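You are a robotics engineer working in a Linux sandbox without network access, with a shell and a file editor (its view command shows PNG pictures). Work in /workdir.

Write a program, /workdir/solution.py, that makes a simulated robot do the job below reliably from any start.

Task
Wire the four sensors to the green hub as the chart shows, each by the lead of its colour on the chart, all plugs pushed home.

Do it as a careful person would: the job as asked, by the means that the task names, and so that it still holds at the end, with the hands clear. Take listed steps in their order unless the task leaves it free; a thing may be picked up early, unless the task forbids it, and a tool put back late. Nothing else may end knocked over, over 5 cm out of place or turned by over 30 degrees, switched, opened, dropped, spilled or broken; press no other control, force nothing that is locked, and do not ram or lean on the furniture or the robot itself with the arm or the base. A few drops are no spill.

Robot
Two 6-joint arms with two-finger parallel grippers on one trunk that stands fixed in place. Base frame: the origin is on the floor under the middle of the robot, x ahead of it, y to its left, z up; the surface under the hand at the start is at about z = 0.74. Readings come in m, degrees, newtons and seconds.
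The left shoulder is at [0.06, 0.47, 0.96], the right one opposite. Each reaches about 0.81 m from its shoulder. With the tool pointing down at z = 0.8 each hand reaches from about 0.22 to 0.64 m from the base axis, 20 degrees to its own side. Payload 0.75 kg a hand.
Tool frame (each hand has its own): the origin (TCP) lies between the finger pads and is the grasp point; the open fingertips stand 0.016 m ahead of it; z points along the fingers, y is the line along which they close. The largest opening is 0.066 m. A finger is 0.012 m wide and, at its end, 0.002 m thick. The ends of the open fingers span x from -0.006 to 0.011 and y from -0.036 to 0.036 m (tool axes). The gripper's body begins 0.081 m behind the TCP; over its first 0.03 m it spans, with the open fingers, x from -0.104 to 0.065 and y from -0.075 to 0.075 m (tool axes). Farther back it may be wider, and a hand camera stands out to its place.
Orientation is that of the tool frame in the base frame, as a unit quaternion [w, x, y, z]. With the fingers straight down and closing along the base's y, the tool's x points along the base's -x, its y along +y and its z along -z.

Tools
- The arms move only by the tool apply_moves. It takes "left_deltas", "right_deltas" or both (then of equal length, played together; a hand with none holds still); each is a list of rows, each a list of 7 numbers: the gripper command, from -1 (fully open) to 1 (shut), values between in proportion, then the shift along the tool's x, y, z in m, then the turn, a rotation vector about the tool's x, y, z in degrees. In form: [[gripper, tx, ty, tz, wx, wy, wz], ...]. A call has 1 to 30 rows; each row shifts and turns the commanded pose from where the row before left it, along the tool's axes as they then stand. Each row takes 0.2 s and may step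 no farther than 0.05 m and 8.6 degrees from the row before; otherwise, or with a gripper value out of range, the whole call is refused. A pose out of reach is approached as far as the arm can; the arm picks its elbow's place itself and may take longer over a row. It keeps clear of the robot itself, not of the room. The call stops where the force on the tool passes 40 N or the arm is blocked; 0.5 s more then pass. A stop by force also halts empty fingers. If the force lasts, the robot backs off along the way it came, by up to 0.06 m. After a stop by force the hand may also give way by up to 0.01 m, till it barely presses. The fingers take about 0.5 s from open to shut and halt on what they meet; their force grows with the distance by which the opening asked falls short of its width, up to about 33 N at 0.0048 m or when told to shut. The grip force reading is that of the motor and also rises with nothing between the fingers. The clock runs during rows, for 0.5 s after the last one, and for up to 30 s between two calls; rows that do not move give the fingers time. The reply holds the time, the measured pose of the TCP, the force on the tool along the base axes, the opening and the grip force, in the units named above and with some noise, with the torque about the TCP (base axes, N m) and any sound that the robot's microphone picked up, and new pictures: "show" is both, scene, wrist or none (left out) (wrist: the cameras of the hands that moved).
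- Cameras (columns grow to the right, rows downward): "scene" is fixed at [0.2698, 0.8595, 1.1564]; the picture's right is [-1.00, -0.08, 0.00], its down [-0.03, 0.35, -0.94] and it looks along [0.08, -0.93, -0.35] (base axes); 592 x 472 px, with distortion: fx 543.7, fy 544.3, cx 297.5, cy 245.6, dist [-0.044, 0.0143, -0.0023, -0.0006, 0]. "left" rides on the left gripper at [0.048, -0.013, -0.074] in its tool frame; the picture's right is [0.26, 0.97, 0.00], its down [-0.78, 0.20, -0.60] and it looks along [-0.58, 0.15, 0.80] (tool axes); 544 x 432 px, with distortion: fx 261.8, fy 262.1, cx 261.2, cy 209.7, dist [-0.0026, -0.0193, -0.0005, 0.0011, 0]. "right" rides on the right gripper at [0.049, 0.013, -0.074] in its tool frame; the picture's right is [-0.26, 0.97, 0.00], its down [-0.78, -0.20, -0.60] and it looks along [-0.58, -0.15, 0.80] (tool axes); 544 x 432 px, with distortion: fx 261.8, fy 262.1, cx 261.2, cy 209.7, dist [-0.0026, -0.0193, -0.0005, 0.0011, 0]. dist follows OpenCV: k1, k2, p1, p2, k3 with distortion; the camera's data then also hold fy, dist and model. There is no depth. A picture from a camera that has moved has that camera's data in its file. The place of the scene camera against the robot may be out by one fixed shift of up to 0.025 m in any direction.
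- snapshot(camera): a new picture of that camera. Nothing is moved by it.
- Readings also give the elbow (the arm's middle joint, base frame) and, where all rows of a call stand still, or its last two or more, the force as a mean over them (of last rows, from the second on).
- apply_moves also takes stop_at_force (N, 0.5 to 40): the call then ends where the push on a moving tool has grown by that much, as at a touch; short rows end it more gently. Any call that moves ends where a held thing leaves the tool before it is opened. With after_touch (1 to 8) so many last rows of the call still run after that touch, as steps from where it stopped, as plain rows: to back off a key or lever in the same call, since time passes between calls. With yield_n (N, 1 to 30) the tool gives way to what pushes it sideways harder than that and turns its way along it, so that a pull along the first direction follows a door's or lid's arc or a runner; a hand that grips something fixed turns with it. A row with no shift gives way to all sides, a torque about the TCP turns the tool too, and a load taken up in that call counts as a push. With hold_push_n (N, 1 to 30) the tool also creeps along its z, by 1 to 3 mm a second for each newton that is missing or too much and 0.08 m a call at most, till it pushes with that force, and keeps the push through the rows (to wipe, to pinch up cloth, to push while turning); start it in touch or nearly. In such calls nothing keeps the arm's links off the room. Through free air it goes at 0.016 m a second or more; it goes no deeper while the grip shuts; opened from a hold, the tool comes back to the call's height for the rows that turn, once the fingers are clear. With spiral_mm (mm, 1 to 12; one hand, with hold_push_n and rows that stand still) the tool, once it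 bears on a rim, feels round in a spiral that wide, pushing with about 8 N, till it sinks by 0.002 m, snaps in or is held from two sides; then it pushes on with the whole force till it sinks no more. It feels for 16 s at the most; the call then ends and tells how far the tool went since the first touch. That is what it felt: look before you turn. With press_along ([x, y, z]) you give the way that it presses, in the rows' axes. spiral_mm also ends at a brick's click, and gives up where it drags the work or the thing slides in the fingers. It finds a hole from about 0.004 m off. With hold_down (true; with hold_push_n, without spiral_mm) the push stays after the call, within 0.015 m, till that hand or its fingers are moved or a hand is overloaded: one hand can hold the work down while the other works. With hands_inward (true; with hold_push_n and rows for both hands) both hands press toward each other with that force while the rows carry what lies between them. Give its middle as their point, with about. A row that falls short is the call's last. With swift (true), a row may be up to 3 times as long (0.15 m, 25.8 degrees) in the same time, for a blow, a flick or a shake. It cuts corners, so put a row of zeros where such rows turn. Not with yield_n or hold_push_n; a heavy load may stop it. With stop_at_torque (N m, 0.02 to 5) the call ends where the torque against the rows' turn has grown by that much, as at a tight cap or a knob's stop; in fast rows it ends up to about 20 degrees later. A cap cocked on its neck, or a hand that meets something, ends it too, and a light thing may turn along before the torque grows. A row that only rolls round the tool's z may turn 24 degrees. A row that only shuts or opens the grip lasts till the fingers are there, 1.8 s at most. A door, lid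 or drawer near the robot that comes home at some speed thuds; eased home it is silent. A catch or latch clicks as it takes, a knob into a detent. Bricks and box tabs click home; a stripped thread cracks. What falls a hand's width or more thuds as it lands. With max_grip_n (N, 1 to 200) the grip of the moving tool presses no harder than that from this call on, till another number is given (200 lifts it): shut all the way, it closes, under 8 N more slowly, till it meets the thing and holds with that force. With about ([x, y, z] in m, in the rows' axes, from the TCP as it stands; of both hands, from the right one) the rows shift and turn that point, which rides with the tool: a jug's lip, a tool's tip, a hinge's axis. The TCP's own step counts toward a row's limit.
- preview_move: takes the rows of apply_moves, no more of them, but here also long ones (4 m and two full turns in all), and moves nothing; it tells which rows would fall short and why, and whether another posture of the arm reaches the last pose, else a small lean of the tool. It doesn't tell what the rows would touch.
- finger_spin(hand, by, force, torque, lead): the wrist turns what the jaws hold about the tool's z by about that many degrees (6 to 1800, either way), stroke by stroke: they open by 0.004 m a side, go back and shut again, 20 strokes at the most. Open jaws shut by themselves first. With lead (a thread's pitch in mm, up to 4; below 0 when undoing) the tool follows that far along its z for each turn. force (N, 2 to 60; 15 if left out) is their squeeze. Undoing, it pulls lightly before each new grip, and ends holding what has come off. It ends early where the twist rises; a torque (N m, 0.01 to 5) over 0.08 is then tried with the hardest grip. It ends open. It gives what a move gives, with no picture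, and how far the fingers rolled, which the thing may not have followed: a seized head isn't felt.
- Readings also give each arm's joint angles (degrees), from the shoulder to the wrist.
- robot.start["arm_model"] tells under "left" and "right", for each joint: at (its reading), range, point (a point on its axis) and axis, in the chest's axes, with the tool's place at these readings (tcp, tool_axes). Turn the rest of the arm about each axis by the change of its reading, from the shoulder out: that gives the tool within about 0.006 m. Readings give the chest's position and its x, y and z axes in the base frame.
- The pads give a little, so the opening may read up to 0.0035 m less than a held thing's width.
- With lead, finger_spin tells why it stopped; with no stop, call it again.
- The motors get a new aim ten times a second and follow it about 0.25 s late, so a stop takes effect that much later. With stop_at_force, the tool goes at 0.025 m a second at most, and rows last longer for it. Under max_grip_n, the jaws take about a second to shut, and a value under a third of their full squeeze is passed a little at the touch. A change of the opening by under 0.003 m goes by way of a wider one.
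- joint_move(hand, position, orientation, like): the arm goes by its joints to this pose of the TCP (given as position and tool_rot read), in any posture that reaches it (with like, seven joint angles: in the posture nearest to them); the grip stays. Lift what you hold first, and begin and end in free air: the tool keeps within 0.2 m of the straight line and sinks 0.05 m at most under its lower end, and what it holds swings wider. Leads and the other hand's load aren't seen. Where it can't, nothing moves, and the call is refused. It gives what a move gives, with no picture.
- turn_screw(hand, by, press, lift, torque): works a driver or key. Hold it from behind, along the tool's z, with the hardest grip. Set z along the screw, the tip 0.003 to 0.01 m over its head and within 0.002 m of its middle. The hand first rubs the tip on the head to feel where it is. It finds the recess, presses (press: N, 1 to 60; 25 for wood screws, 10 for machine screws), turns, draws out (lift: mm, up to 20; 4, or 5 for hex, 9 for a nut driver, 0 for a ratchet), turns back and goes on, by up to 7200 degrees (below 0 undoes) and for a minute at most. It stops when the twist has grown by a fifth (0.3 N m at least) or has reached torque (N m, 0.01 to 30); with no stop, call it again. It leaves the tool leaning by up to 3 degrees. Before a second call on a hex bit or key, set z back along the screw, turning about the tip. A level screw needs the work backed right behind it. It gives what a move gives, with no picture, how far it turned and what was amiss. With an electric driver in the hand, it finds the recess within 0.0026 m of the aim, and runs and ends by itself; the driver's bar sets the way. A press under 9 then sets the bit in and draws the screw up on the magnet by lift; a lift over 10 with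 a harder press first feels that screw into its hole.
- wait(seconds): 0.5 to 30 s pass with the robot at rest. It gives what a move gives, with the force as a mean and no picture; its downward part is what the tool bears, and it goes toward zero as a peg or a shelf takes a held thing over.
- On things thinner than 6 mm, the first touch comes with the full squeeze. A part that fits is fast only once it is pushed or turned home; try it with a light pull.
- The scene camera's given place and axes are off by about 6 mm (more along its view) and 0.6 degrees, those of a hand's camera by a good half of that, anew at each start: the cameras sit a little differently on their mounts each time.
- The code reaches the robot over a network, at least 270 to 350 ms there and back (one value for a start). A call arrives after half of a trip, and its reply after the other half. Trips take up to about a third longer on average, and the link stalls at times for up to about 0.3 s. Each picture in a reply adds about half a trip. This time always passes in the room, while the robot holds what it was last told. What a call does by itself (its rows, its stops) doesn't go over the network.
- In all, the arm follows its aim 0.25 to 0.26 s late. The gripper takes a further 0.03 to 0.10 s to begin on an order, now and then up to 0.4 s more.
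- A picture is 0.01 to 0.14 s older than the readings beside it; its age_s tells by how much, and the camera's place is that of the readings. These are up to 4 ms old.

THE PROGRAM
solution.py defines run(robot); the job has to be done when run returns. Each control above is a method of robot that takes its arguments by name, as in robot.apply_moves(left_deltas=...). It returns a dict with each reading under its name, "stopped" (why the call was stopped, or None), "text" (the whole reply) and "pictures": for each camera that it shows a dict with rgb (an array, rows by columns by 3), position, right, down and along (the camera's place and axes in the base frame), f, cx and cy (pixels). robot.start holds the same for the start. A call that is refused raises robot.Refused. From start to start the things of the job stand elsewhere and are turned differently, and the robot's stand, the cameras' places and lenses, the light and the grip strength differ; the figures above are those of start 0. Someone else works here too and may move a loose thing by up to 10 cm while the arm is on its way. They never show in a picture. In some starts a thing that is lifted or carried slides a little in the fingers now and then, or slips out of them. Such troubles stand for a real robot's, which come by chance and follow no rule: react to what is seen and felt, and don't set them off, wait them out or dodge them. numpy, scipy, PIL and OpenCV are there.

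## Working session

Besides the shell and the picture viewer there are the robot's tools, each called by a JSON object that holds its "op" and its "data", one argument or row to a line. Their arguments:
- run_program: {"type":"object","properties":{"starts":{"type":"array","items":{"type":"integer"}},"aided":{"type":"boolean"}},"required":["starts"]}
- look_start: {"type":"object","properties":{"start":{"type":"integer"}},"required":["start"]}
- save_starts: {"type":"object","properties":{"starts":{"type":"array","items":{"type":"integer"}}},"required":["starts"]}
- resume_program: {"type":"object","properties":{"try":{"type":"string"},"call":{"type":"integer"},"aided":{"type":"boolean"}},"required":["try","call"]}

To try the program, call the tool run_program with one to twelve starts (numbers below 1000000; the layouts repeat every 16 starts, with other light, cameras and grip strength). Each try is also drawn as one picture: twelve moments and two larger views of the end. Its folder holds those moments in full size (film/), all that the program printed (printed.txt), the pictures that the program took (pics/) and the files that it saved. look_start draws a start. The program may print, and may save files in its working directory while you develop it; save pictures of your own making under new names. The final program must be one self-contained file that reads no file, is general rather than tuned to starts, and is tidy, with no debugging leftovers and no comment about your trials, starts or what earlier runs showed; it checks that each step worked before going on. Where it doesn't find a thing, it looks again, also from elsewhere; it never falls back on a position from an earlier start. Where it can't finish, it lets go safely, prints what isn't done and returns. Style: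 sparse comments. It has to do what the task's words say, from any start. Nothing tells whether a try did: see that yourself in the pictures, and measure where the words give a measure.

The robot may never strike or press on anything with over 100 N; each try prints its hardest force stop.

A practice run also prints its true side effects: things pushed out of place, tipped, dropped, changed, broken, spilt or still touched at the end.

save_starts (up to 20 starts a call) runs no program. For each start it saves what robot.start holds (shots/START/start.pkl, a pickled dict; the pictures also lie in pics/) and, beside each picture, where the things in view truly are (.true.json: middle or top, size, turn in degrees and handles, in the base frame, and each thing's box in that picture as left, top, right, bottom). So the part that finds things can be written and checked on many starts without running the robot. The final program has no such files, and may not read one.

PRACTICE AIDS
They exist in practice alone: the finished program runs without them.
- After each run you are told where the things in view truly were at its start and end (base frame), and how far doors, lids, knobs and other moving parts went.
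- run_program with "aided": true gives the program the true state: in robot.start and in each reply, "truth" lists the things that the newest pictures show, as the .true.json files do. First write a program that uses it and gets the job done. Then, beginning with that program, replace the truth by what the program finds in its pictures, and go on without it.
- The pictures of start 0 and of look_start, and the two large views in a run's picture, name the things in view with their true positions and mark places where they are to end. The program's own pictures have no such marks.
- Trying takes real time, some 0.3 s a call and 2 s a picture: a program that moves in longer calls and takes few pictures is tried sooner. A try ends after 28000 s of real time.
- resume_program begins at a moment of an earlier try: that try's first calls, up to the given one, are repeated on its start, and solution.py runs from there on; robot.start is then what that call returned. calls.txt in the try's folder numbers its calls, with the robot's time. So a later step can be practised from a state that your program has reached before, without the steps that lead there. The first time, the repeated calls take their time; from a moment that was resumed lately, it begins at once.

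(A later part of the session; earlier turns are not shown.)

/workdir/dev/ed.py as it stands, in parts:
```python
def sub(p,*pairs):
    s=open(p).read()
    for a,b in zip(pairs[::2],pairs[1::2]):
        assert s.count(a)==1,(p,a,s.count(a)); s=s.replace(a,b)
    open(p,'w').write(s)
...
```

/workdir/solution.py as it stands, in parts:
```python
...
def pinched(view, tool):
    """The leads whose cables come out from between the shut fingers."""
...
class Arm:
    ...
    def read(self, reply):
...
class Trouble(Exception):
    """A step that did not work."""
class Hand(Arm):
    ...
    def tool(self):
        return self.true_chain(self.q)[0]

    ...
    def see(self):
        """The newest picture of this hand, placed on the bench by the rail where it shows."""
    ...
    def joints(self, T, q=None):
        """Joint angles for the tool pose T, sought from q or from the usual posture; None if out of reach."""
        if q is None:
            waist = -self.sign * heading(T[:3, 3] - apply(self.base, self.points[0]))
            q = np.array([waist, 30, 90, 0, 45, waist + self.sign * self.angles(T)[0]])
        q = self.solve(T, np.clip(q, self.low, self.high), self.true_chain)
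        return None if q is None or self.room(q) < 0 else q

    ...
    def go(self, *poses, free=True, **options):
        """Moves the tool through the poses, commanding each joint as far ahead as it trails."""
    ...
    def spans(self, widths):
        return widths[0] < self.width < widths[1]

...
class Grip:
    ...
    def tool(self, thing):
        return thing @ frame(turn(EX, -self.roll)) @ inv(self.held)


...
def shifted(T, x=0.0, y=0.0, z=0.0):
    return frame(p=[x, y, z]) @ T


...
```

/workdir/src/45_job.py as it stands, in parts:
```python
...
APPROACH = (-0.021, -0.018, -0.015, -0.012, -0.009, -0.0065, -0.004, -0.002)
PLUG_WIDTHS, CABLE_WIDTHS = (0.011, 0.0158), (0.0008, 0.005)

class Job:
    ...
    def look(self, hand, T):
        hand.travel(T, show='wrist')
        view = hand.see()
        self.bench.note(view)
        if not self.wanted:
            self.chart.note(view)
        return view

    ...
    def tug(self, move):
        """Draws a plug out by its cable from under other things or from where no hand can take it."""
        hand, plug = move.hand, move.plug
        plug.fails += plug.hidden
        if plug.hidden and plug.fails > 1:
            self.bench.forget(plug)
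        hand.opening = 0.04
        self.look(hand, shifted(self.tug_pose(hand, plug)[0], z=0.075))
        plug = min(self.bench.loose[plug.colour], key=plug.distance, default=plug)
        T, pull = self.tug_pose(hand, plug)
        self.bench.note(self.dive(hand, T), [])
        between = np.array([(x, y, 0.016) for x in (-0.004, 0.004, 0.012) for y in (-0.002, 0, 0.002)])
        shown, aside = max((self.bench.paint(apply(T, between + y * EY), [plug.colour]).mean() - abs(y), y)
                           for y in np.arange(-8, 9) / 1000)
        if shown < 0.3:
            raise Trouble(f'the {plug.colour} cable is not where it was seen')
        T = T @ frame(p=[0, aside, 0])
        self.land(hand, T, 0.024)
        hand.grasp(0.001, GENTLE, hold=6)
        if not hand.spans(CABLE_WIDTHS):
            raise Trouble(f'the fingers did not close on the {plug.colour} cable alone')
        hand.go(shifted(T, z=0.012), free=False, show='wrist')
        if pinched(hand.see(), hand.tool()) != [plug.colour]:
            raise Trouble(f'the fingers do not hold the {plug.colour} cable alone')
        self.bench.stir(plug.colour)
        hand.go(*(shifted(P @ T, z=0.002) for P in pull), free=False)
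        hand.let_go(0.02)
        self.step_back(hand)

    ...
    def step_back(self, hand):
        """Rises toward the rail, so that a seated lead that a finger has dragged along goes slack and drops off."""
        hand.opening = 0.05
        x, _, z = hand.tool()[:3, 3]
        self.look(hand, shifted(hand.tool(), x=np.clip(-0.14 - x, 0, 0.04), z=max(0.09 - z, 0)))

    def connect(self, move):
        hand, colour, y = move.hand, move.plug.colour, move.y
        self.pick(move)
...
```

```bash
cd /workdir && cat src/39_bench.py src/40_plan.py
```

```text
# ---------------------------------------------------------------- what lies on the bench

class Plug:
    """A loose plug; a hidden one stands for the place where its cable goes out of sight."""

    def __init__(self, colour, T, score, view, hidden=False):
        self.colour, self.T, self.view, self.hidden, self.fails = colour, T, view, hidden, 0
        self.range = np.linalg.norm(T[:3, 3] - view.T[:3, 3])
        self.trust = score - self.range

    def distance(self, other):
        return np.linalg.norm(self.T[:2, 3] - other.T[:2, 3])


class Bench:
    """What the cameras have shown of the loose plugs and of the cables round them."""

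    CELL, CORNER, SHAPE = 0.002, np.array([TABLE_EDGE + 0.002, -0.4]), (128, 400)
    STRIDE, BENDS = 0.004, np.radians([0, -3, 3, -8, 8, -15, 15])

    def __init__(self, rail):
        self.rail, self.seated, self.loose = rail, {}, {colour: [] for colour in LEADS}
        rows, cols = np.indices(self.SHAPE)
        self.cells = np.dstack([self.CORNER[0] + rows * self.CELL, self.CORNER[1] + cols * self.CELL,
                                np.full(self.SHAPE, 0.003)])
        self.maps = {colour: np.zeros(self.SHAPE, np.float32) for colour in LEADS}

    def anchors(self, colour):
        return [y for y, lead in self.seated.items() if lead == colour]

    def missing(self, colour):
        return 2 - len(self.anchors(colour))

    def tether(self, colour, p):
        """How far a point is from where the cable leaves the lead's seated plug; 0 if neither end is seated."""
        return max((np.hypot(p[..., 0] + 0.05, p[..., 1] - y) for y in self.anchors(colour)), default=0)

    def plugs(self):
        return [p for colour in LEADS for p in self.loose[colour][:self.missing(colour)]]

    def lost(self):
        return [colour for colour in LEADS if self.missing(colour) and not self.loose[colour]]

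    def note(self, view, colours=LEADS):
        """Takes in a picture: the plugs in it, and the absence of those that it should show."""
        for y in self.seated:
            hide_plug(view, socket_pose(y, HOME_X))

        def plain(P, reach):
            depth = apply(inv(view.T), P)[..., 2]
            on_table = (P[..., 0] > TABLE_EDGE - 0.008) & (apply(self.rail, P)[..., 0] > ROBOT_BOX[1] + 0.015)
            return on_table & (depth > 0.04) & (depth < reach) & (sample(view.clear, view.project(P), 0) > 0)

        def allowed(P):
            return (P[:, 0] < -0.008) & (np.abs(P[:, 1]) < 0.5) & plain(P, 0.4)

        for colour in filter(self.missing, colours):
            found = [Plug(colour, T, score, view) for score, T in find_plugs(view, colour, allowed) if score > 1.35]
            kept = []
            for old in (p for p in self.loose[colour] if not (p.hidden and found)):
                shown = plain(apply(old.T, np.outer([0, -0.03, 0.03], EX)), 0.28)
                twin = min((p for p in found if old.distance(p) < 0.016), key=old.distance, default=None)
                if twin is None and shown[0] and not old.hidden:
                    T, share = fit_plug(view, colour, old.T, LYING, spans=(8, 5, 3, 2))
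                    if share > 0.55 and all(np.linalg.norm(T[:3, 3] - p.T[:3, 3]) > 0.016 for p in found):
                        found.append(twin := Plug(colour, T, 0.8 + share, view))
                if twin:
                    twin.fails = old.fails
                    if old.trust > twin.trust and twin.range > 0.22:
                        twin.T, twin.trust = old.T, old.trust
                    continue
                old.trust -= 0.45 * (shown.all() and not old.hidden)
                if old.trust > 0.7:
                    kept.append(old)
            self.loose[colour] = sorted(found + kept, key=lambda p: -p.trust)[:self.missing(colour) + 1]
        shown = plain(self.cells, 0.25)
        uv = view.project(self.cells[shown])
        for colour in LEADS:
            self.maps[colour][shown] = sample(view.lead(colour), uv)

    def forget(self, plug):
        self.loose[plug.colour] = [p for p in self.loose[plug.colour] if p.distance(plug) > 0.01]

    def stir(self, colour):
        """Drops all that is known of a lead that is being moved."""
        self.loose[colour] = []
        self.maps[colour][:] = 0

    def paint(self, P, colours=LEADS):
        """How far the table at each of these points is covered by leads of these colours."""
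        uv = (P[..., 1::-1] - self.CORNER[::-1]) / self.CELL
        return np.max([sample(self.maps[colour], uv) for colour in colours], 0)

    def crowding(self, P, but=None):
        """Least distance from these points to the surface of another loose plug."""
        gaps = [1.0]
        for other in self.plugs():
            if other is not but:
                Q = apply(inv(other.T), P)
                gaps.append(np.hypot(Q[:, 0] - np.clip(Q[:, 0], -0.012, 0.026), np.hypot(Q[:, 1], Q[:, 2])).min() - RADIUS)
        return min(gaps)

    def follow(self, colour, starts, length):
        """The likeliest run of a cable on from any of the starts, as rows of x, y and heading in radians."""
        paths = np.array(starts)[:, None]
        scores, best = np.zeros(len(paths)), (0, paths[0])
        for _ in range(int(length / self.STRIDE)):
            a = paths[:, -1, 2:] + self.BENDS
            way = np.dstack([np.cos(a), np.sin(a)])
            P, aside = paths[:, -1:, :2] + self.STRIDE * way, way[..., ::-1] * [1, -1]
            core, flanks = (self.paint(np.array([P + d * aside, P - d * aside]), [colour]) for d in (0.001, 0.01))
            gain = core.mean(0) - 0.9 * flanks.max(0) - 0.3 * (1 - self.paint(P)) - 0.05 - 9 * self.BENDS ** 2
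            scores, ends = (scores[:, None] + gain).ravel(), np.dstack([P, a]).reshape(-1, 3)
            order = np.argsort(-scores)
            keep = order[np.sort(np.unique(np.round(ends[order] / [0.002, 0.002, 0.1]), axis=0, return_index=True)[1])[:300]]
            paths, scores = np.concatenate([paths[keep // len(self.BENDS)], ends[keep, None]], 1), scores[keep]
            best = max(best, (scores[0], paths[0]), key=lambda b: b[0])
            if scores[0] < best[0] - 4:
                break
        return best[1]

    def trace(self, plug):
        """Places where the cable behind a plug shows: the length to there and a frame with x toward the plug."""
        back = np.radians(heading(-plug.T[:, 0]))
        starts = [(*apply(level(plug.T), (-0.018, y, 0))[:2], back + a)
                  for y in np.arange(-4, 5, 2) / 1000 for a in (0, -0.2, 0.2)]
        path, places = self.follow(plug.colour, starts, 0.19), []
        for i in range(3, len(path) - 2, 3):
            T = plug_frame([*path[i, :2], CABLE], np.r_[path[i - 2, :2] - path[i + 2, :2], 0])
            if self.paint(path[i - 2:i + 3], [plug.colour]).mean() > 0.5:
                places.append((0.018 + i * self.STRIDE, T))
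        return places

    def overhang(self, colour):
        """The frame, with x outward, of the place where a cable runs over the table's edge; or None."""
        run, slopes, ys = np.meshgrid(np.linspace(0.002, 0.022, 11), np.linspace(-1, 1, 11), self.cells[0, :, 1],
                                      indexing='ij')
        P = np.stack([TABLE_EDGE + run, ys + slopes * run, np.full(run.shape, CABLE)], -1)
        fit = sum(self.paint(P + d * EY, [colour]).mean(0) for d in (-0.001, 0, 0.001)) / 3
        i, k = np.unravel_index(fit.argmax(), fit.shape)
        return plug_frame(P[3, i, k], P[0, i, k] - P[-1, i, k]) if fit[i, k] > 0.6 else None

    def hidden_end(self, colour, dice):
        """A plug's frame at an end of some piece of a cable, where a plug may be hidden or hang; or None."""
        spots, ends = self.cells[(self.maps[colour] > 0.7) & (self.tether(colour, self.cells) < 0.4)][:, :2], []
        body = np.stack(np.meshgrid(np.linspace(-0.012, 0.012, 9), np.linspace(-0.006, 0.006, 5), 0), -1).reshape(-1, 3)
        for _ in range(5 if len(spots) else 0):
            starts = [(*p, a) for p in dice.choice(spots, 40) for a in np.radians(np.arange(0, 360, 15))]
            path = self.follow(colour, [self.follow(colour, starts, 0.3)[-1] + (0, 0, np.pi)], 0.4)[:, :2]
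            for run in (path, path[::-1]) if len(path) > 12 else ():
                T = plug_frame([*run[-2], RADIUS], np.r_[run[-1] - run[-6], 0])
                covered = max(self.paint(apply(T, body + x * EX)).mean() for x in np.linspace(-0.015, 0.025, 9))
                likely = max(covered, T[0, 3] < TABLE_EDGE + 0.015) + 3 * min(self.tether(colour, T[:3, 3]), 0.18)
                ends.append((likely + 0.3 * dice.random(), T))
            spots = spots[np.linalg.norm(spots[:, None] - path, axis=2).min(1) > 0.012]
            if len(spots) < 20:
                break
        return max(ends, key=lambda end: end[0], default=(0, None))[1]

# ---------------------------------------------------------------- choosing the next move

@dataclass
class Move:
    """'connect' puts the plug into the socket at y; 'relay' and 'tug' bring it to where it can be taken for that."""
    kind: str
    plug: Plug
    y: float
    hand: Hand = None
    grip: Grip = None


class Planner:
    """Weighs grips, sockets and resting places; every choice comes as a tuple with its cost first."""

    NONE = (np.inf, None)

    def __init__(self, hands, bench):
        self.hands, self.bench = hands, bench
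        self.misses, self.tries = Counter(), {colour: Counter() for colour in LEADS}
        self.dice, self.last = np.random.default_rng(0), None

    def whim(self, plug):
        """A random cost that grows with the troubles a lead has given, so that other ways get tried."""
        return self.dice.random() * (plug.fails + 0.3 * sum(self.tries[plug.colour].values()))

    def strain(self, hand, poses, opening, socket=None):
        """Cost of some poses of the gripper by how near they come to obstacles and to the arm's limits.

        At a socket a stretched arm costs too: its joints' friction alone reads as most of the force limit.
        """
        seated = [y for y in self.bench.seated if y != socket]
        free = min(min(clearance(T, opening, seated), box_distance(gripper(inv(hand.base) @ T, opening), [ROBOT_BOX]))
                   for T in poses)
        if free < 0.002:
            return np.inf
        q, room, elbow = None, 90, 90
        for T in poses:
            q = hand.joints(T, q)
            if q is None:
                return np.inf
            room, elbow = min(room, hand.room(q)), min(elbow, q[2])
        return max(0.008 - free, 0) * 300 + max(6 - room, 0) / 3 + (socket is not None) * max(65 - elbow, 0) / 4

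    def finger_room(self, thing, grip, plug):
        """Cost of a grip on a plug or its cable by what lies where the fingers have to go, or between them."""
        xs = grip.along + np.linspace(-0.008, 0.008, 5)
        ys = np.linspace(thing[2, 3] + 0.004, grip.opening / 2 + 0.003, 3)
        beside, between = (apply(thing, list(product(xs, across, [0]))) for across in (np.r_[ys, -ys], (-0.002, 0.002)))
        tips = gripper(grip.tool(thing), grip.opening, tips=True)
        return (max(0.003 - self.bench.crowding(tips, plug), 0) * 800
                + 12 * self.bench.paint(beside).mean() + 8 * self.bench.paint(between, others(plug.colour)).mean())

    def best_grip(self, hand, plug, pitch, kind):
        best, lying = self.NONE, level(plug.T)
        alongs = [a for a in (0, 0.004, -0.004, 0.008) if kind == 'relay' or a <= pitch / 2000]
        for roll in ROLLS:
            cost = abs(roll) / 10 + self.whim(plug)
            if Grip(pitch, roll).depth < (0.0023 if kind == 'relay' else 0.0035) or cost > best[0]:
                continue
            grips = [Grip(pitch, roll, along, opening) for along in alongs for opening in (0.028, 0.024, 0.02)]
            for extra, grip in cheapest((self.finger_room(lying, g, plug) + abs(g.along) * 100
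                                         + (0.028 - g.opening) * (80 - 4 * abs(roll)), g) for g in grips)[:3]:
                if cost + extra < best[0]:
                    T = grip.tool(lying)
                    best = least(best, (cost + extra + self.strain(hand, [T, shifted(T, z=0.05)], grip.opening), grip))
        return best

    def best_roll(self, hand, y, held):
        """The roll of the hand round a plug that it pushes into the socket at y."""
        best = self.NONE
        for roll in ROLLS:
            if abs(roll) / 14 < best[0]:
                poses = [socket_pose(y, x, roll) @ inv(held) for x in (HOME_X + 0.002, -0.045)]
                best = least(best, (abs(roll) / 14 + self.strain(hand, poses, 0.024, y), roll))
        return best

    def seats(self, y):
        """The hands and pitches with which a plug can be pushed into the socket at y."""
        ways = cheapest((self.best_roll(hand, y, Grip(pitch, 0).held)[0] + abs(pitch - 16) / 20
                         + self.misses[y, hand, pitch], hand, pitch) for hand in self.hands for pitch in PITCHES)
        return [(cost - ways[0][0], hand, pitch) for cost, hand, pitch in ways]

    def best_spot(self, hand, plug, held, y, seats):
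        """Where to lay a plug down so that it can be taken from there to the socket at y."""
        area = [(a, b, 0) for a in np.linspace(-0.02, 0.035, 12) for b in np.linspace(-0.018, 0.018, 9)]
        spots = []
        for x in np.arange(-0.10, -0.22, -0.025):
            for side in np.arange(-0.15, 0.151, 0.025):
                p = hand.ahead(x, side, RADIUS)[:3, 3]
                if apply(inv(hand.base), p)[0] < 0.29 or self.bench.tether(plug.colour, p) > 0.3:
                    continue
                for yaw in (0, 25, -25, 50, -50):
                    P = apply(T := frame(turn(EZ, yaw), p), area)
                    spots.append((12 * self.bench.paint(P).mean() + 150 * max(0.015 - self.bench.crowding(P, plug), 0)
                                  + abs(yaw) / 80 + 3 * abs(p[1] - y) + 8 * abs(x + 0.14), T))
        best = self.NONE
        for cost, T in cheapest(spots):
            if cost < best[0] and (cost := cost + self.strain(hand, [T @ inv(held)], 0.03)) < best[0]:
                taking = [self.strain(taker, [Grip(pitch, 0).tool(T)], 0.028) + seat for seat, taker, pitch in seats]
                best = least(best, (cost + min(taking, default=0), T))
        return best

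    def best_pull(self, plug, length, at):
        """The moves for a grip on a cable, that length behind the plug, that bring the plug into the open."""
        p, bench, base = plug.T[:3, 3], self.bench, inv(self.hands[0].base)
        back, stiff = unit((at - p) * [1, 1, 0]), ramp(length, 0.12, 0.04)
        area = np.stack(np.meshgrid(*[np.linspace(-0.02, 0.02, 9)] * 2, 0), -1).reshape(-1, 3)
        limit = max(bench.tether(plug.colour, at) + 0.02, 0 if plug.hidden else 0.31 - length)
        best = self.NONE
        for reach, angle in product((0.04, 0.07, 0.1, 0.13), range(-80, 81, 20)):
            pull = reach * turn(EZ, angle) @ back
            end, there = at + pull, p + stiff * pull + (1 - stiff) * (pull @ back) * back
            if not TABLE_EDGE + 0.03 < end[0] < -0.045 or bench.tether(plug.colour, end) > limit:
                continue
            x, y, _ = apply(base, there)
            cost = (40 * max(there[0] + 0.11, 0) + 40 * max(0.3 - x, 0) + 15 * max(abs(y) - 0.12, 0)
                    + 6 * bench.paint(there + area, others(plug.colour)).mean()
                    + 40 * max(0.055 - np.linalg.norm(there - p), 0)
                    + 60 * max(0.02 - bench.crowding(np.array([end, there]), plug), 0) + 4 * reach + abs(angle) / 150)
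            best = least(best, (cost + 0.3 * self.whim(plug), [frame(p=pull + 0.018 * EZ), frame(p=pull)]))
        return best

    def hauls(self, plug, brink):
        """Ways to lift a hanging end back over the table and to lay it down along the rail."""
        y, radius = self.bench.anchors(plug.colour)[0], self.bench.tether(plug.colour, brink[:3, 3])
        for side, lean, reach in product((-1, 1), (0, 0.04, 0.08), (0.75, 0.5, 0.25)):
            top = (-0.07, y + side * lean, SOCKET_Z + np.sqrt((0.85 * radius) ** 2 - lean ** 2))
            end = (-0.11, y + side * reach * radius, 0.03)
            pull = [frame(turn(EZ, side * yaw), p) @ inv(brink) for yaw, p in ((130, top), (100, end))]
            if side * end[1] < 0.16:
                yield 4 * max(side * y, 0) + 10 * lean + 0.75 - reach + 0.3 * self.whim(plug), brink, pull

    def tugs(self, plug):
        """Places to take the cable behind a plug, each with its cost and its pull."""
        brink = self.bench.overhang(plug.colour) if plug.hidden and self.bench.anchors(plug.colour) else None
        if brink is not None:
            yield from self.hauls(plug, brink)
        for length, place in self.bench.trace(plug):
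            cost, pull = self.best_pull(plug, length, place[:3, 3])
            arches = sum(ramp(np.hypot(place[0, 3] + 0.05, place[1, 3] - y), 0.08, 0.03) for y in self.bench.seated)
            yield cost + 12 * length + 2 * arches + self.whim(plug) + 5 * (brink is not None), place, pull

    def best_tug(self, plug, hands):
        """A hand, its pose on the cable behind a plug, and the pull."""
        ways = []
        for (cost, place, pull), pitch, flip in product(cheapest(self.tugs(plug)), (10, 2, 24, -8), (0, 180)):
            grip, thing = Grip(pitch, 0, opening=0.024, radius=CABLE), place @ frame(turn(EZ, flip))
            ways.append((cost + abs(pitch - 10) / 25 + self.finger_room(thing, grip, plug), grip.tool(thing), pull))
        best = (np.inf, None, None, None)
        for (cost, T, pull), hand in product(cheapest(ways), hands):
            cost += 0.4 * np.linalg.norm(gap(hand.tool(), T)[3:])
            if cost < best[0]:
                poses = [T, shifted(T, z=0.05), *(P @ T for P in pull)]
                best = least(best, (cost + self.strain(hand, poses, 0.024), hand, T, pull))
        return best

    def best_move(self, plug, y, active, barring):
        """The cheapest next move for one plug on its way to the socket at y; barring is an added cost of connecting it."""
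        seats, tries = self.seats(y), self.tries[plug.colour]
        ways = [('connect', cost + barring, hand, pitch) for cost, hand, pitch in seats]
        ways += product(['relay'], [3.5], self.hands, (10, 26, 2, -12))
        moves = [(7 + 1.5 * tries['tug'], Move('tug', plug, y))]
        for kind, extra, hand, pitch in () if plug.hidden else ways:
            extra += 2.5 * plug.fails + 1.5 * tries[kind] + 0.3 * (hand is not active)
            cost, grip = self.best_grip(hand, plug, pitch, kind)
            moves.append((cost + extra, Move(kind, plug, y, hand, grip)))
        for cost, move in cheapest(moves) if seats else ():
            if move.kind == 'tug':
                move.hand = self.best_tug(plug, self.hands)[1]
            if move.hand and (move.kind != 'relay' or self.best_spot(move.hand, plug, move.grip.held, y, seats)[0] < np.inf):
                return cost, move
        return self.NONE

    def twists(self, plug, goes_left):
        """Whether this choice throws a loop into the lead: of two plugs side by side, the left one belongs left."""
        return any(p.colour == plug.colour and 0 < plug.distance(p) < 0.12 and plug.T[:3, 0] @ p.T[:3, 0] > 0.3
                   and (apply(inv(p.T), plug.T[:3, 3])[1] > 0) != goes_left for p in self.bench.plugs())

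    def next_move(self, wanted, active):
        """Each lead is first made fast by a short move; the hub is filled last, as its cables bar the way to the table."""
        best, plugs = self.NONE, self.bench.plugs()
        for plug in plugs:
            x, side = plug.T[:2, 3]
            sockets = [y for y in wanted if wanted[y] == plug.colour and y not in self.bench.seated]
            for y in sockets:
                hub = y in PORTS.values()
                barring = 5 * sum(ramp(abs(p.T[1, 3] - y), 0.09, 0.05) * ramp(p.T[0, 3], -0.11, -0.08)
                                  for p in plugs if p.colour != plug.colour)
                rank = 0.5 * sum(self.tries[plug.colour].values()) - 3 * (self.last == (plug.colour, y))
                if len(sockets) == 2:
                    nearest = min(p.T[0, 3] for p in plugs if p.colour == plug.colour)
                    rank += (25 * (nearest - TABLE_EDGE) - 15 * (x - nearest) + 8 * abs(side - y) + 2 * hub
                             + 5 * self.twists(plug, y == max(sockets)))
                else:
                    rank += 8 - 15 * max(x + 0.12, 0) - 20 * ramp(x - TABLE_EDGE, 0.035, 0.02)
                if rank < best[0]:
                    cost, move = self.best_move(plug, y, active, barring * (x > -0.1))
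                    if move and move.kind == 'connect':
                        rank += barring + 8 * (hub and len(sockets) == 1)
                    best = least(best, (rank + (min(cost, 7) if move else np.inf), move))
        return best[1]


def cheapest(choices):
    return sorted((c for c in choices if c[0] < np.inf), key=lambda c: c[0])


def least(*choices):
    return min(choices, key=lambda c: c[0])
```

```bash
cd /workdir && ls runs | tail -20 && d=$(ls -d runs/*_start110) && cat $d/printed.txt | head -40 && cat dev/build.sh dev/sum.sh dev/seg.sh dev/ed.py && cat dev/dbg.py | head -120
```

```text
027_start102
027_start103
027_start104
027_start105
027_start106
027_start107
028_start76
028_start77
028_start79
028_start80
028_start81
028_start82
029_start108
029_start109
029_start110
029_start111
029_start112
029_start113
029_start114
029_start115
the fingers did not close on the teal plug alone
the left hand cannot reach [-0.177 -0.045  0.09 ]
the left hand cannot reach [-0.177 -0.045  0.09 ]
the yellow plug is no longer where it was seen
the fingers did not close on the yellow cable alone
the yellow plug cannot be gripped where it lies now
the fingers do not hold the yellow cable alone
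the fingers did not close on the black cable alone
the fingers did not close on the black cable alone
the fingers did not close on the black cable alone
the fingers did not close on the black cable alone
the fingers did not close on the black cable alone
the fingers did not close on the black cable alone
All eight plugs are home.
#!/bin/bash
cd /workdir; cat src/*.py "$@" > solution.py
#!/bin/bash
grep -E "PLAN|SEARCH|HIDDEN|PRINT|!!|END|reseat|Error" /workdir/runs/$1/dbg.txt | grep -v "snap None" | sed -E 's/\[ *([0-9]+) +[0-9]+s\] */\1 /; s/PLAN //; s/PRINT the /  # /; s/ plug is no longer where it was seen/ GONE/; s/the fingers did not close on//' | cut -c1-${2:-90}
#!/bin/bash
# seg.sh RUN from to [pattern to drop]
awk -v a=$2 -v b=$3 '{s=$0; sub(/^\[ */,"",s); n=s+0; if (n>=a && n<=b) print}' /workdir/runs/$1/dbg.txt | grep -vE "${4:-plugs}" | sed -E 's/\[ *([0-9]+) +[0-9]+s\] */\1 /; s/  +/ /g; s/\[ /[/g' | cut -c1-${5:-150}
def sub(p,*pairs):
    s=open(p).read()
    for a,b in zip(pairs[::2],pairs[1::2]):
        assert s.count(a)==1,(p,a,s.count(a)); s=s.replace(a,b)
    open(p,'w').write(s)
def cut(p,a,b,new):
    s=open(p).read(); i=s.index(a); j=s.index(b,i) if b else len(s); open(p,'w').write(s[:i]+new+s[j:])


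# ---- development hooks
import pickle as _pickle, time as _time, traceback as _tb
np.set_printoptions(precision=1, suppress=True, linewidth=190)
_LOG = open('dbg.txt', 'w', buffering=1); _VIEWS = []; _CALLS = []; _T0 = _time.time()
def dbg(*a): print(f'[{len(_CALLS):3d} {_time.time()-_T0:4.0f}s]', *a, file=_LOG)
class Recorder:
    def __init__(s, robot): s.robot, s.start, s.Refused = robot, robot.start, robot.Refused
    def __getattr__(s, name):
        f = getattr(s.robot, name)
        def call(**kw):
            r = f(**kw); _CALLS.append((name, kw, {k: v for k, v in r.items() if k != 'pictures'}))
            if r.get('heard') or r.get('stopped'): dbg('   !!', r.get('heard'), r.get('stopped'))
            return r
        return call
def _wrap(cls, name, before=None, after=None):
    f = getattr(cls, name)
    def g(self, *a, **k):
        if before: before(self, *a, **k)
        r = f(self, *a, **k)
        if after: after(r, self, *a, **k)
        return r
    setattr(cls, name, g)
_fit_rail = fit_rail
def fit_rail(view, *a, **k):
    r = _fit_rail(view, *a, **k); view.edges = r and r[2]; return r
def _pp(T): return f'{T[:3,3]*1e3} h{heading(T[:,0]):.0f} el{np.degrees(T[2,0]):.0f}'
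def _seen(v, h, *a, **k):
    pic = dict(h.reply['pictures'][h.side]); pic['rgb'] = cv2.imencode('.png', np.asarray(pic['rgb'], np.uint8))[1]
    v.no = len(_VIEWS)
    _VIEWS.append(dict(pic=pic, T=v.T, eye=h.eye, lens=h.lens, width=h.width, truth=h.reply.get('truth'), q=h.q, side=h.side, held=h.held, base=h.base, tool=h.tool(), call=len(_CALLS), edges=v.edges if v.anchored else None))
    dbg(f'   view {v.no} {h.side} edges', v.anchored and len(v.edges), 'corr', (v.T[:3,3] - (inv(h.local) @ v.T)[:3,3]) * 1e3)
_wrap(Hand, 'see', after=_seen)
def _went(r, h, *P, **k):
    T = P[-1]; dbg('   go', T[:3,3]*1e3, h.angles(T), 'err', (h.tool()[:3,3]-T[:3,3])*1e3, np.degrees(gap(T, h.tool())[3:]), 'F', h.force, 'w', round(h.width*1e3,1))
_wrap(Hand, 'go', after=_went)
def _pressed(r, h, T, F, pt, **k):
    dbg('   press', round(F[0],1), 'tip', (apply(h.tool() @ h.held, TIP*EX) - pt)*1e3, 'F', h.force)
_wrap(Hand, 'press', after=_pressed)
def _noted(r, b, v, colours=LEADS):
    dbg('      plugs', '; '.join(f'{c[0]}{"*" if p.view is v else ""} {p.T[0,3]*1e3:.0f},{p.T[1,3]*1e3:.0f} h{heading(p.T[:,0]):.0f} t{p.trust:.1f}' for c in colours for p in b.loose[c]))
_wrap(Bench, 'note', after=_noted)
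def _doing(m):
    g = m and m.grip
    dbg('PLAN', m and f"{m.kind} {m.hand.side[0]} {m.plug.colour} {m.plug.T[0,3]*1e3:.0f},{m.plug.T[1,3]*1e3:.0f} h{heading(m.plug.T[:,0]):.0f} f{m.plug.fails}{'H' * m.plug.hidden} y{m.y*1e3:.0f}", f'p{g.pitch} r{g.roll} a{g.along*1e3:.0f} o{g.opening*1e3:.0f}' if g else '')
_wrap(Hand, 'grasp', after=lambda r, h, *a, **k: dbg('   grasp', a, 'w', round(h.width*1e3,1), 'gf', h.reply[h.side+'_grasp_force']))
def _refitted(r, j, h, v, colour, *a, **k):
    T = h.tool() @ h.held; _VIEWS[v.no]['fit'] = (colour, T)
    dbg('      held', h.held[:3,3]*1e3, f'pitch {np.degrees(np.arctan2(h.held[2,0], -h.held[0,0])):.1f}', 'tip', apply(T, TIP*EX)*1e3 - [0,0,SOCKET_Z*1e3], f'h{heading(T[:,0]):.1f} el{np.degrees(T[2,0]):.1f}')
_wrap(Job, 'refit', after=_refitted)
_wrap(Job, 'inspect', after=lambda r, j, y, v: dbg('   INSPECT', y, r and round(r*1e3,1)))
_wrap(Job, 'search', before=lambda j, c: dbg('SEARCH', c, j.searches[c]))
_wrap(Bench, 'hidden_end', after=lambda T, b, c, d: dbg('   HIDDEN', c, T is not None and _pp(T)))
_wrap(Job, 'tug_pose', after=lambda r, j, h, p: dbg('   tugpose', r[0][:3,3]*1e3, h.angles(r[0]), 'to', np.round((r[1][-1] @ r[0])[:3,3]*1e3), h.angles(r[1][-1] @ r[0])))
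_wrap(Job, 'carry_out', before=lambda j, m: _doing(m))
for _n in ('reseat', 'pick', 'lay', 'recover', 'survey', 'push', 'read_chart'):
    _wrap(Job, _n, before=lambda *a, _n=_n, **k: dbg(' ' + _n))
_print = print
def print(*a, **k):
    _print(*a, **k)
    if 'file' not in k: dbg('PRINT', *a)
_run = run
def run(robot):
    try: _run(Recorder(robot))
    except Exception: dbg(_tb.format_exc()); raise
    finally:
        dbg('END'); _pickle.dump((_VIEWS, _CALLS), open('views.pkl', 'wb'))
```

```bash
cd /workdir && d=runs/029_start110 && ls $d | head && wc -l $d/calls.txt && sed -n 1,5p $d/calls.txt | cut -c1-250 && ls $d/pics | wc -l && cat src/22_fingers.py && grep -n "def pinched" -A22 src/25_plug.py
```

```text
calls.txt
film
film.png
pics
printed.txt
solution.py
515 runs/029_start110/calls.txt
1 7.9 s apply_moves
2 10.5 s apply_moves
3 33.3 s apply_moves
4 40.0 s apply_moves
5 44.2 s apply_moves
394


# ---------------------------------------------------------------- the fingers
# Tool frame points of a finger: x, distance outward from its pad, z.

FINGER_TIP = np.array([(0.0133, 0.0093, -0.005), (0.0093, -0.0002, 0.016), (-0.0009, -0.0003, 0.016),
                       (-0.0163, 0.0036, -0.03)])
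FINGER_PARTS = (np.vstack([FINGER_TIP, [(0.018, 0.003, -0.024), (0.018, 0.018, -0.024)]]),
                np.array([(x, y, z) for x, z in ((-0.017, -0.03), (0.018, -0.028), (0.021, -0.045), (-0.022, -0.068),
                                                 (0.012, -0.068)) for y in (0.004, 0.042)]))


def finger_points(P, side, width):
    return np.asarray(P) * [1, side, 1] + [0, side * width / 2, 0]


def fit_mount(view, mount, width):
    """The camera's true place on the gripper, from the outline of the open fingertips; or None."""
    P, along = [], []
    for side in (-1, 1):
        corners = finger_points(FINGER_TIP, side, width)
        for a, b, count in zip(corners, corners[1:], (12, 6, 16)):
            P += [a + (b - a) * t for t in np.linspace(0.15, 0.85, count)]
            along += [side * unit(b - a)] * count
    P = np.array(P)
    n = unit(view.project(P + 1e-4 * np.array(along), mount) - view.project(P, mount)) @ [[0, 1], [-1, 0]]
    level = np.log(view.hi + 10)
    shifts = np.stack(np.meshgrid(*[np.arange(-0.009, 0.0091, 0.001)] * 3), -1).reshape(-1, 1, 3)
    uv = view.project(P - shifts @ mount[:3, :3].T, mount)
    score = np.clip(sample(level, uv + 2.5 * n, 0) - sample(level, uv - 2.5 * n, 0), 0, 0.7).sum(1)
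    x = np.r_[shifts[score.argmax(), 0], 0, 0, 0]
    for span in (4, 3, 2):
        at, ts = view.project(P, mount @ step(x)), np.arange(-span, span + 0.01, 0.25)
        line = at[:, None] + n[:, None] * ts[:, None]
        rise = sample(view.hi, line + n[:, None]) - sample(view.hi, line - n[:, None])
        w = np.maximum(rise - 0.7 * rise.max(1, keepdims=True), 0) + 1e-9
        e, ok = at + n * (w @ ts / w.sum(1))[:, None], rise.max(1) > 15
        x, _ = robust_fit(lambda x: ((view.project(P, mount @ step(x)) - e) * n).sum(1) * ok,
                          x, np.r_[[0.003] * 3, [0.005] * 3], span / 4)
    ok &= np.abs(((view.project(P, mount @ step(x)) - e) * n).sum(1)) < 1
    return mount @ step(x) if ok.mean() > 0.6 else None


def finger_free(view, mount, width):
    """1 where the fingers don't cover the picture."""
    clear = np.ones((view.h, view.w), np.float32)
    for side in (-1, 1):
        for part in FINGER_PARTS:
            cover(clear, view.project(finger_points(part, side, width), mount))
    return clear
150:def pinched(view, tool):
151-    """The leads whose cables come out from between the shut fingers."""
152-    lines = [[(x0 + x, y + slope * x, z) for x in np.linspace(0, reach, 5)]
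153-             for z in np.arange(0.016, -0.025, -0.002) for y in (-0.002, 0, 0.002) for slope in (-0.3, 0, 0.3)
154-             for x0, reach in [(0.012, 0.012) if z > 0.009 else (0.012 - z / 6, 0.006)]]
155-    uv = view.project(apply(tool, lines))
156-    masks = {lead: view.lead(lead) * (view.clear * view.mask(lead) if lead == 'black' else 1) for lead in LEADS}
157-    return [lead for lead in LEADS if sample(masks[lead], uv).mean(1).max() > 0.7]
```

```bash
cd /workdir && python3 - <<'E'
exec(open('/workdir/dev/ed.py').read())
sub('src/45_job.py',
"PLUG_WIDTHS, CABLE_WIDTHS = (0.011, 0.0158), (0.0008, 0.005)",
"PLUG_WIDTHS, CABLE_WIDTHS = (0.011, 0.0158), (0.0008, 0.0066)",
"""        if not hand.spans(CABLE_WIDTHS):
            raise Trouble(f'the fingers did not close on the {plug.colour} cable alone')
        hand.go(shifted(T, z=0.012), free=False, show='wrist')
        if pinched(hand.see(), hand.tool()) != [plug.colour]:
""",
"""        hand.go(shifted(T, z=0.012), free=False, show='wrist')
        if not hand.spans(CABLE_WIDTHS) or pinched(hand.see(), hand.tool()) != [plug.colour]:
""",
"""        x, _, z = hand.tool()[:3, 3]
        self.look(hand, shifted(hand.tool(), x=np.clip(-0.14 - x, 0, 0.04), z=max(0.09 - z, 0)))
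""",
"""        x, _, z = hand.tool()[:3, 3]
        ways = [shifted(hand.tool(), x=ahead, z=max(height - z, 0))
                for height in (0.09, 0.06) for ahead in (np.clip(-0.14 - x, 0, 0.04), 0)]
        self.look(hand, next((T for T in ways if hand.joints(T, hand.q) is not None), ways[0]))
""")
E
dev/build.sh dev/dbg.py && python3 -c "import ast;ast.parse(open('solution.py').read())"
```

```text
(no output)
```

{"op": "run_program", "data": {
  "starts": [110,83,84],
  "aided": true
}}

```text
start 110: the program ran to its end; ended at 873 s after 290 calls; force stops 0; side effects: none; picture: runs/030_start110/film.png
truly, at the start (base frame, m): pink lead middle [0.297, 0.186, 0.743]; pink plug middle [0.276, 0.051, 0.748], turned -179.0 degrees; pink plug middle [0.324, 0.052, 0.748], turned 3.0 degrees; teal lead middle [0.462, -0.186, 0.743]; teal plug middle [0.396, -0.07, 0.748], turned -157.0 degrees; teal plug middle [0.44, -0.051, 0.748], turned 25.0 degrees; yellow lead middle [0.42, 0.273, 0.743]; yellow plug middle [0.431, 0.137, 0.748], turned 21.0 degrees; yellow plug middle [0.477, 0.149, 0.748], turned 15.0 degrees; black lead middle [0.369, -0.287, 0.743]; black plug middle [0.289, -0.177, 0.748], turned -155.0 degrees; black plug middle [0.332, -0.156, 0.748], turned -155.0 degrees; wiring chart middle [0.769, -0.066, 0.873], turned -77.0 degrees; trial cell middle [0.399, -0.554, 0.756], turned -90.0 degrees
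truly, at the end (base frame, m): pink lead middle [0.387, 0.118, 0.758]; pink plug middle [0.504, 0.011, 0.782], turned 95.0 degrees; pink plug middle [0.504, 0.245, 0.782], turned 157.0 degrees; teal lead middle [0.383, 0.027, 0.76]; teal plug middle [0.504, 0.145, 0.782], turned 92.0 degrees; teal plug middle [0.504, -0.073, 0.782], turned 97.0 degrees; yellow lead middle [0.394, -0.028, 0.767]; yellow plug middle [0.504, -0.165, 0.782], turned -91.0 degrees; yellow plug middle [0.504, 0.053, 0.783], turned 79.0 degrees; black lead middle [0.385, -0.148, 0.764]; black plug middle [0.504, -0.031, 0.782], turned -109.0 degrees; black plug middle [0.504, -0.265, 0.783], turned -132.0 degrees; trial cell middle [0.399, -0.554, 0.756], turned -90.0 degrees; trial cell middle [0.399, -0.596, 0.756], turned -90.0 degrees; address label middle [0.572, 0.54, 0.815], turned -90.0 degrees; sliding gripper head middle [0.555, -0.568, 0.828], slid to 0.0 (shut 0.0, open 0.149)
truly, parts that move: sliding gripper head slides from 0 (shut) to 149 (open) mm: 0 at the start, 0 to 0 on the way, 0 at the end; brown mailer right inner wall turns from 90 (shut) to 0 (open) degrees: -0 at the start, -0 to -0 on the way, -0 at the end; brown mailer right front ear turns from 90 (shut) to 0 (open) degrees: -0 at the start, -0 to -0 on the way, -0 at the end
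All eight plugs are home.

start 83: the program ran to its end; ended at 875 s after 291 calls; force stops 0; side effects: none; picture: runs/030_start83/film.png
truly, at the start (base frame, m): pink lead middle [0.296, 0.275, 0.743]; pink plug middle [0.268, 0.141, 0.748], turned 178.0 degrees; pink plug middle [0.317, 0.14, 0.748], turned 1.0 degrees; teal lead middle [0.361, -0.243, 0.743]; teal plug middle [0.34, -0.108, 0.748], turned 178.0 degrees; teal plug middle [0.388, -0.109, 0.748], turned 0.0 degrees; yellow lead middle [0.382, 0.14, 0.746]; yellow plug middle [0.325, 0.028, 0.748], turned -25.0 degrees; yellow plug middle [0.366, 0.002, 0.748], turned -29.0 degrees; black lead middle [0.28, -0.153, 0.743]; black plug middle [0.215, -0.033, 0.748], turned -162.0 degrees; black plug middle [0.261, -0.018, 0.748], turned -163.0 degrees; wiring chart middle [0.693, -0.045, 0.873], turned -81.0 degrees
truly, at the end (base frame, m): pink lead middle [0.285, 0.078, 0.762]; pink plug middle [0.404, -0.039, 0.783], turned -85.0 degrees; pink plug middle [0.404, 0.195, 0.782], turned 87.0 degrees; teal lead middle [0.307, -0.031, 0.808]; teal plug middle [0.404, 0.095, 0.782], turned 90.0 degrees; teal plug middle [0.404, -0.123, 0.782], turned 87.0 degrees; yellow lead middle [0.282, -0.112, 0.764]; yellow plug middle [0.404, -0.214, 0.782], turned 87.0 degrees; yellow plug middle [0.404, 0.003, 0.782], turned 91.0 degrees; black lead middle [0.285, -0.198, 0.763]; black plug middle [0.404, -0.081, 0.782], turned -95.0 degrees; black plug middle [0.404, -0.315, 0.782], turned 156.0 degrees; address label middle [0.472, 0.49, 0.815], turned -90.0 degrees; trial cell middle [0.299, -0.604, 0.756], turned -90.0 degrees; sliding gripper head middle [0.455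, -0.618, 0.828], slid to 0.0 (shut 0.0, open 0.149); label feeder middle [0.52, 0.49, 0.777], turned -90.0 degrees
truly, parts that move: sliding gripper head slides from 0 (shut) to 149 (open) mm: 0 at the start, 0 to 0 on the way, 0 at the end; brown mailer right inner wall turns from 90 (shut) to 0 (open) degrees: -0 at the start, -0 to -0 on the way, -0 at the end; brown mailer right wall top turns from 90 (shut) to 0 (open) degrees: -0 at the start, -0 to -0 on the way, -0 at the end
the pink plug is no longer where it was seen
All eight plugs are home.

start 84: the program ran to its end; ended at 1184 s after 395 calls; force stops 0; side effects: none; picture: runs/030_start84/film.png
truly, at the start (base frame, m): pink lead middle [0.269, 0.104, 0.743]; pink plug middle [0.284, -0.031, 0.747], turned -163.0 degrees; pink plug middle [0.33, -0.017, 0.747], turned -163.0 degrees; teal lead middle [0.413, -0.321, 0.744]; teal plug middle [0.409, -0.187, 0.747], turned 173.0 degrees; teal plug middle [0.454, -0.189, 0.748], turned 168.0 degrees; yellow lead middle [0.395, 0.178, 0.743]; yellow plug middle [0.395, 0.042, 0.748], turned 17.0 degrees; yellow plug middle [0.442, 0.05, 0.748], turned 11.0 degrees; black lead middle [0.354, -0.363, 0.744]; black plug middle [0.311, -0.229, 0.747], turned 9.0 degrees; black plug middle [0.361, -0.232, 0.747], turned 10.0 degrees
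truly, at the end (base frame, m): pink lead middle [0.385, 0.078, 0.762]; pink plug middle [0.504, -0.039, 0.782], turned -91.0 degrees; pink plug middle [0.504, 0.194, 0.782], turned -90.0 degrees; teal lead middle [0.427, -0.07, 0.773]; teal plug middle [0.504, 0.094, 0.782], turned 91.0 degrees; teal plug middle [0.504, -0.123, 0.782], turned 87.0 degrees; yellow lead middle [0.385, -0.099, 0.764]; yellow plug middle [0.504, -0.215, 0.782], turned 87.0 degrees; yellow plug middle [0.504, 0.003, 0.782], turned 90.0 degrees; black lead middle [0.417, -0.161, 0.776]; black plug middle [0.504, -0.081, 0.784], turned 97.0 degrees; black plug middle [0.505, -0.314, 0.782], turned -88.0 degrees; trial cell middle [0.399, -0.604, 0.756], turned -90.0 degrees; trial cell middle [0.399, -0.646, 0.756], turned -90.0 degrees; sliding gripper head middle [0.555, -0.618, 0.828], slid to 0.0 (shut 0.0, open 0.149); round lot divider middle [0.399, -0.688, 0.756], turned -90.0 degrees
truly, parts that move: sliding gripper head slides from 0 (shut) to 149 (open) mm: 0 at the start, 0 to 0 on the way, 0 at the end; brown mailer right inner wall turns from 90 (shut) to 0 (open) degrees: -0 at the start, -0 to -0 on the way, -0 at the end; brown mailer right front ear turns from 90 (shut) to 0 (open) degrees: -0 at the start, -0 to -0 on the way, -0 at the end; brown mailer right outer wall turns from 90 (shut) to 0 (open) degrees: -0 at the start, -0 to -0 on the way, -0 at the end
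the black plug is no longer where it was seen
All eight plugs are home.
```

View /workdir/runs/030_start84/film.png

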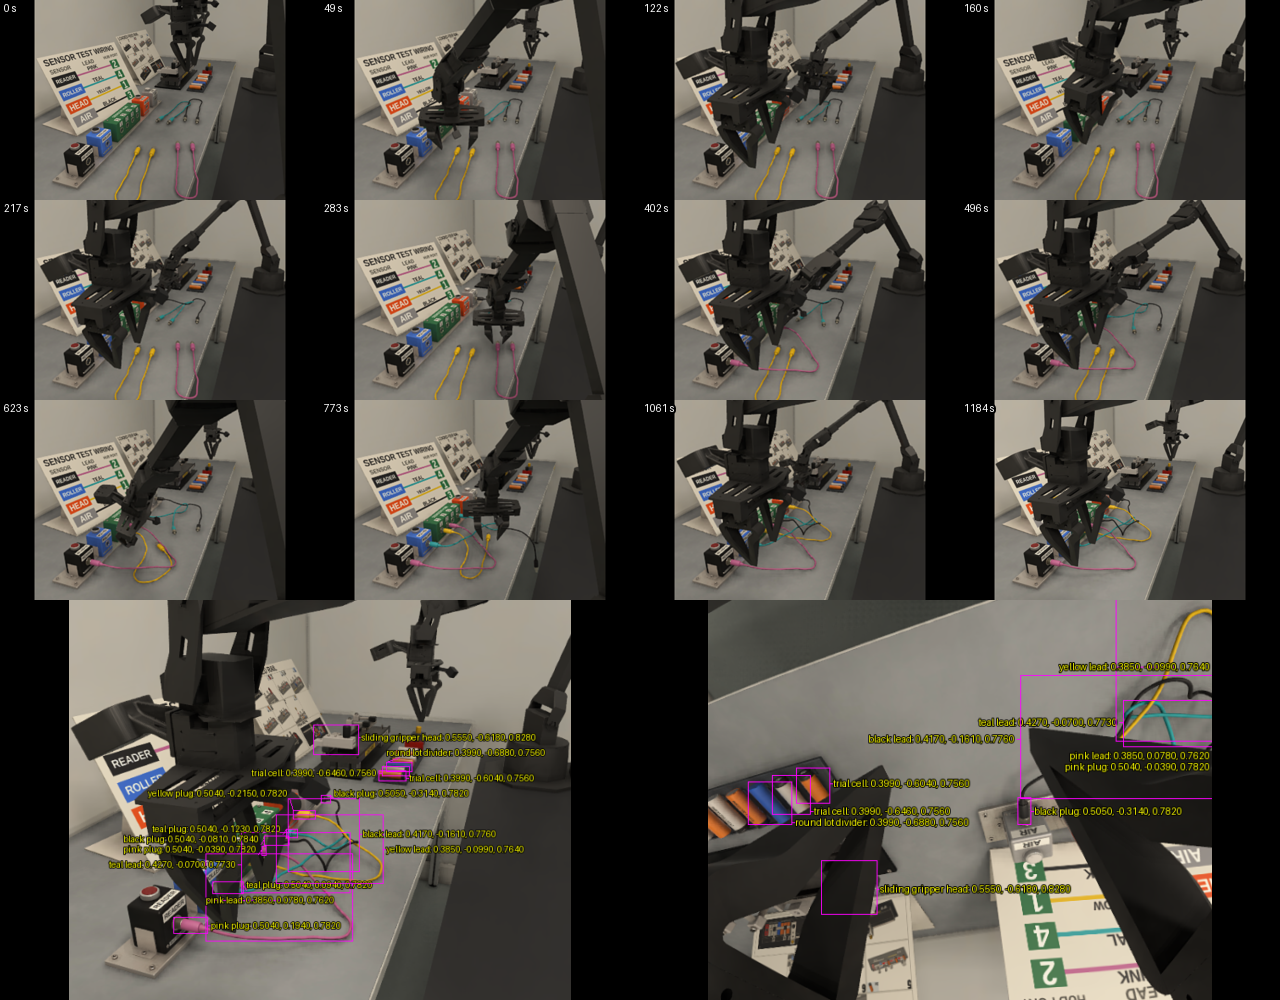

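```bash
cd /workdir && for s in 110 83 84; do echo == $s; dev/sum.sh 030_start$s; done; grep INSPECT runs/030_start84/dbg.txt | tail -9
```

```text
== 110
16 connect r black -186,-153 h116 f0 y-255 p18 r0 a0 o28
44 SEARCH black 0
47 connect l pink -197,68 h-89 f0 y255 p18 r0 a0 o28
77 SEARCH pink 0
81 connect r teal -78,-48 h114 f0 y-63 p18 r0 a0 o28
110 SEARCH teal 0
111 connect l pink -244,64 h-80 f0 y21 p26 r0 a0 o28
141 relay l yellow -92,154 h-75 f0 y-155 p10 r0 a4 o28
155 connect r yellow -163,-18 h-47 f0 y-155 p18 r0 a0 o28
185 SEARCH yellow 0
186 connect l teal -109,-28 h51 f0 y155 p10 r18 a4 o24
216 connect r black -229,-152 h83 f0 y-21 p26 r0 a0 o28
246 SEARCH yellow 1
249 connect l yellow -58,208 h46 f0 y63 p18 r10 a0 o28
290 PRINT All eight plugs are home.
290 END
== 83
16 connect l pink -104,206 h-91 f0 y255 p18 r0 a0 o28
47 SEARCH pink 0
50 connect r black -159,36 h108 f0 y-255 p18 r0 a-4 o28
80 SEARCH black 0
84 connect l yellow -52,68 h-122 f0 y63 p10 r-18 a4 o28
114 SEARCH yellow 0
115 connect r yellow -89,42 h-50 f0 y-155 p18 r-10 a0 o28
145 connect r teal -81,-55 h88 f0 y155 p26 r0 a0 o28
177 SEARCH teal 0
178 connect r teal -34,-31 h44 f0 y-63 p26 r10 a0 o24
208 connect r pink -160,77 h-59 f0 y21 p10 r10 a0 o24
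209   # pink GONE
210 SEARCH black 1
218 HIDDEN black [-186.5  -57.5    7.5] h-86 el0
222 connect r pink -170,9 h-75 f0 y21 p10 r18 a0 o28
251 connect r black -184,-36 h80 f0 y-21 p10 r-18 a0 o28
291 PRINT All eight plugs are home.
291 END
== 84
24 connect r black -160,-180 h100 f0 y-255 p18 r0 a0 o28
52 SEARCH black 0
56 connect l pink -194,47 h-73 f0 y255 p18 r0 a0 o28
86 SEARCH pink 0
90 connect r pink -245,27 h-82 f0 y21 p26 r0 a0 o28
120 connect r teal -68,-146 h75 f0 y-63 p18 r0 a0 o28
159 SEARCH teal 0
162 connect l yellow -80,118 h-80 f0 y63 p26 r0 a0 o28
192 SEARCH yellow 0
197 relay r teal -145,-64 h114 f0 y155 p10 r0 a0 o28
213 connect l teal -173,4 h61 f0 y155 p10 r18 a0 o28
243 tug l yellow -144,72 h-41 f0 y-155 
255 connect r yellow -176,33 h-90 f0 y-155 p10 r0 a0 o28
286 connect r black -210,-176 h98 f0 y-21 p26 r0 a0 o28
287   # black GONE
288 SEARCH black 1
297 HIDDEN black [-268.9 -161.6    7.5] h-90 el0
301 tug r black -269,-162 h-90 f0H y-21 
313 connect r black -237,-88 h-122 f0 y-21 p10 r18 a0 o28
344 reseat
359 reseat
378 reseat
395 PRINT All eight plugs are home.
395 END
[357  897s]    INSPECT -0.255 -0.3
[358  899s]    INSPECT -0.155 -0.8
[359  901s]    INSPECT -0.063 0.7
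[372  916s]    INSPECT -0.063 -0.6
[373  918s]    INSPECT 0.021 -0.6
[374  921s]    INSPECT 0.063 -0.6
[378  928s]    INSPECT 0.155 2.1
[391  944s]    INSPECT 0.255 -0.3
[392  947s]    INSPECT 0.155 -0.8
```

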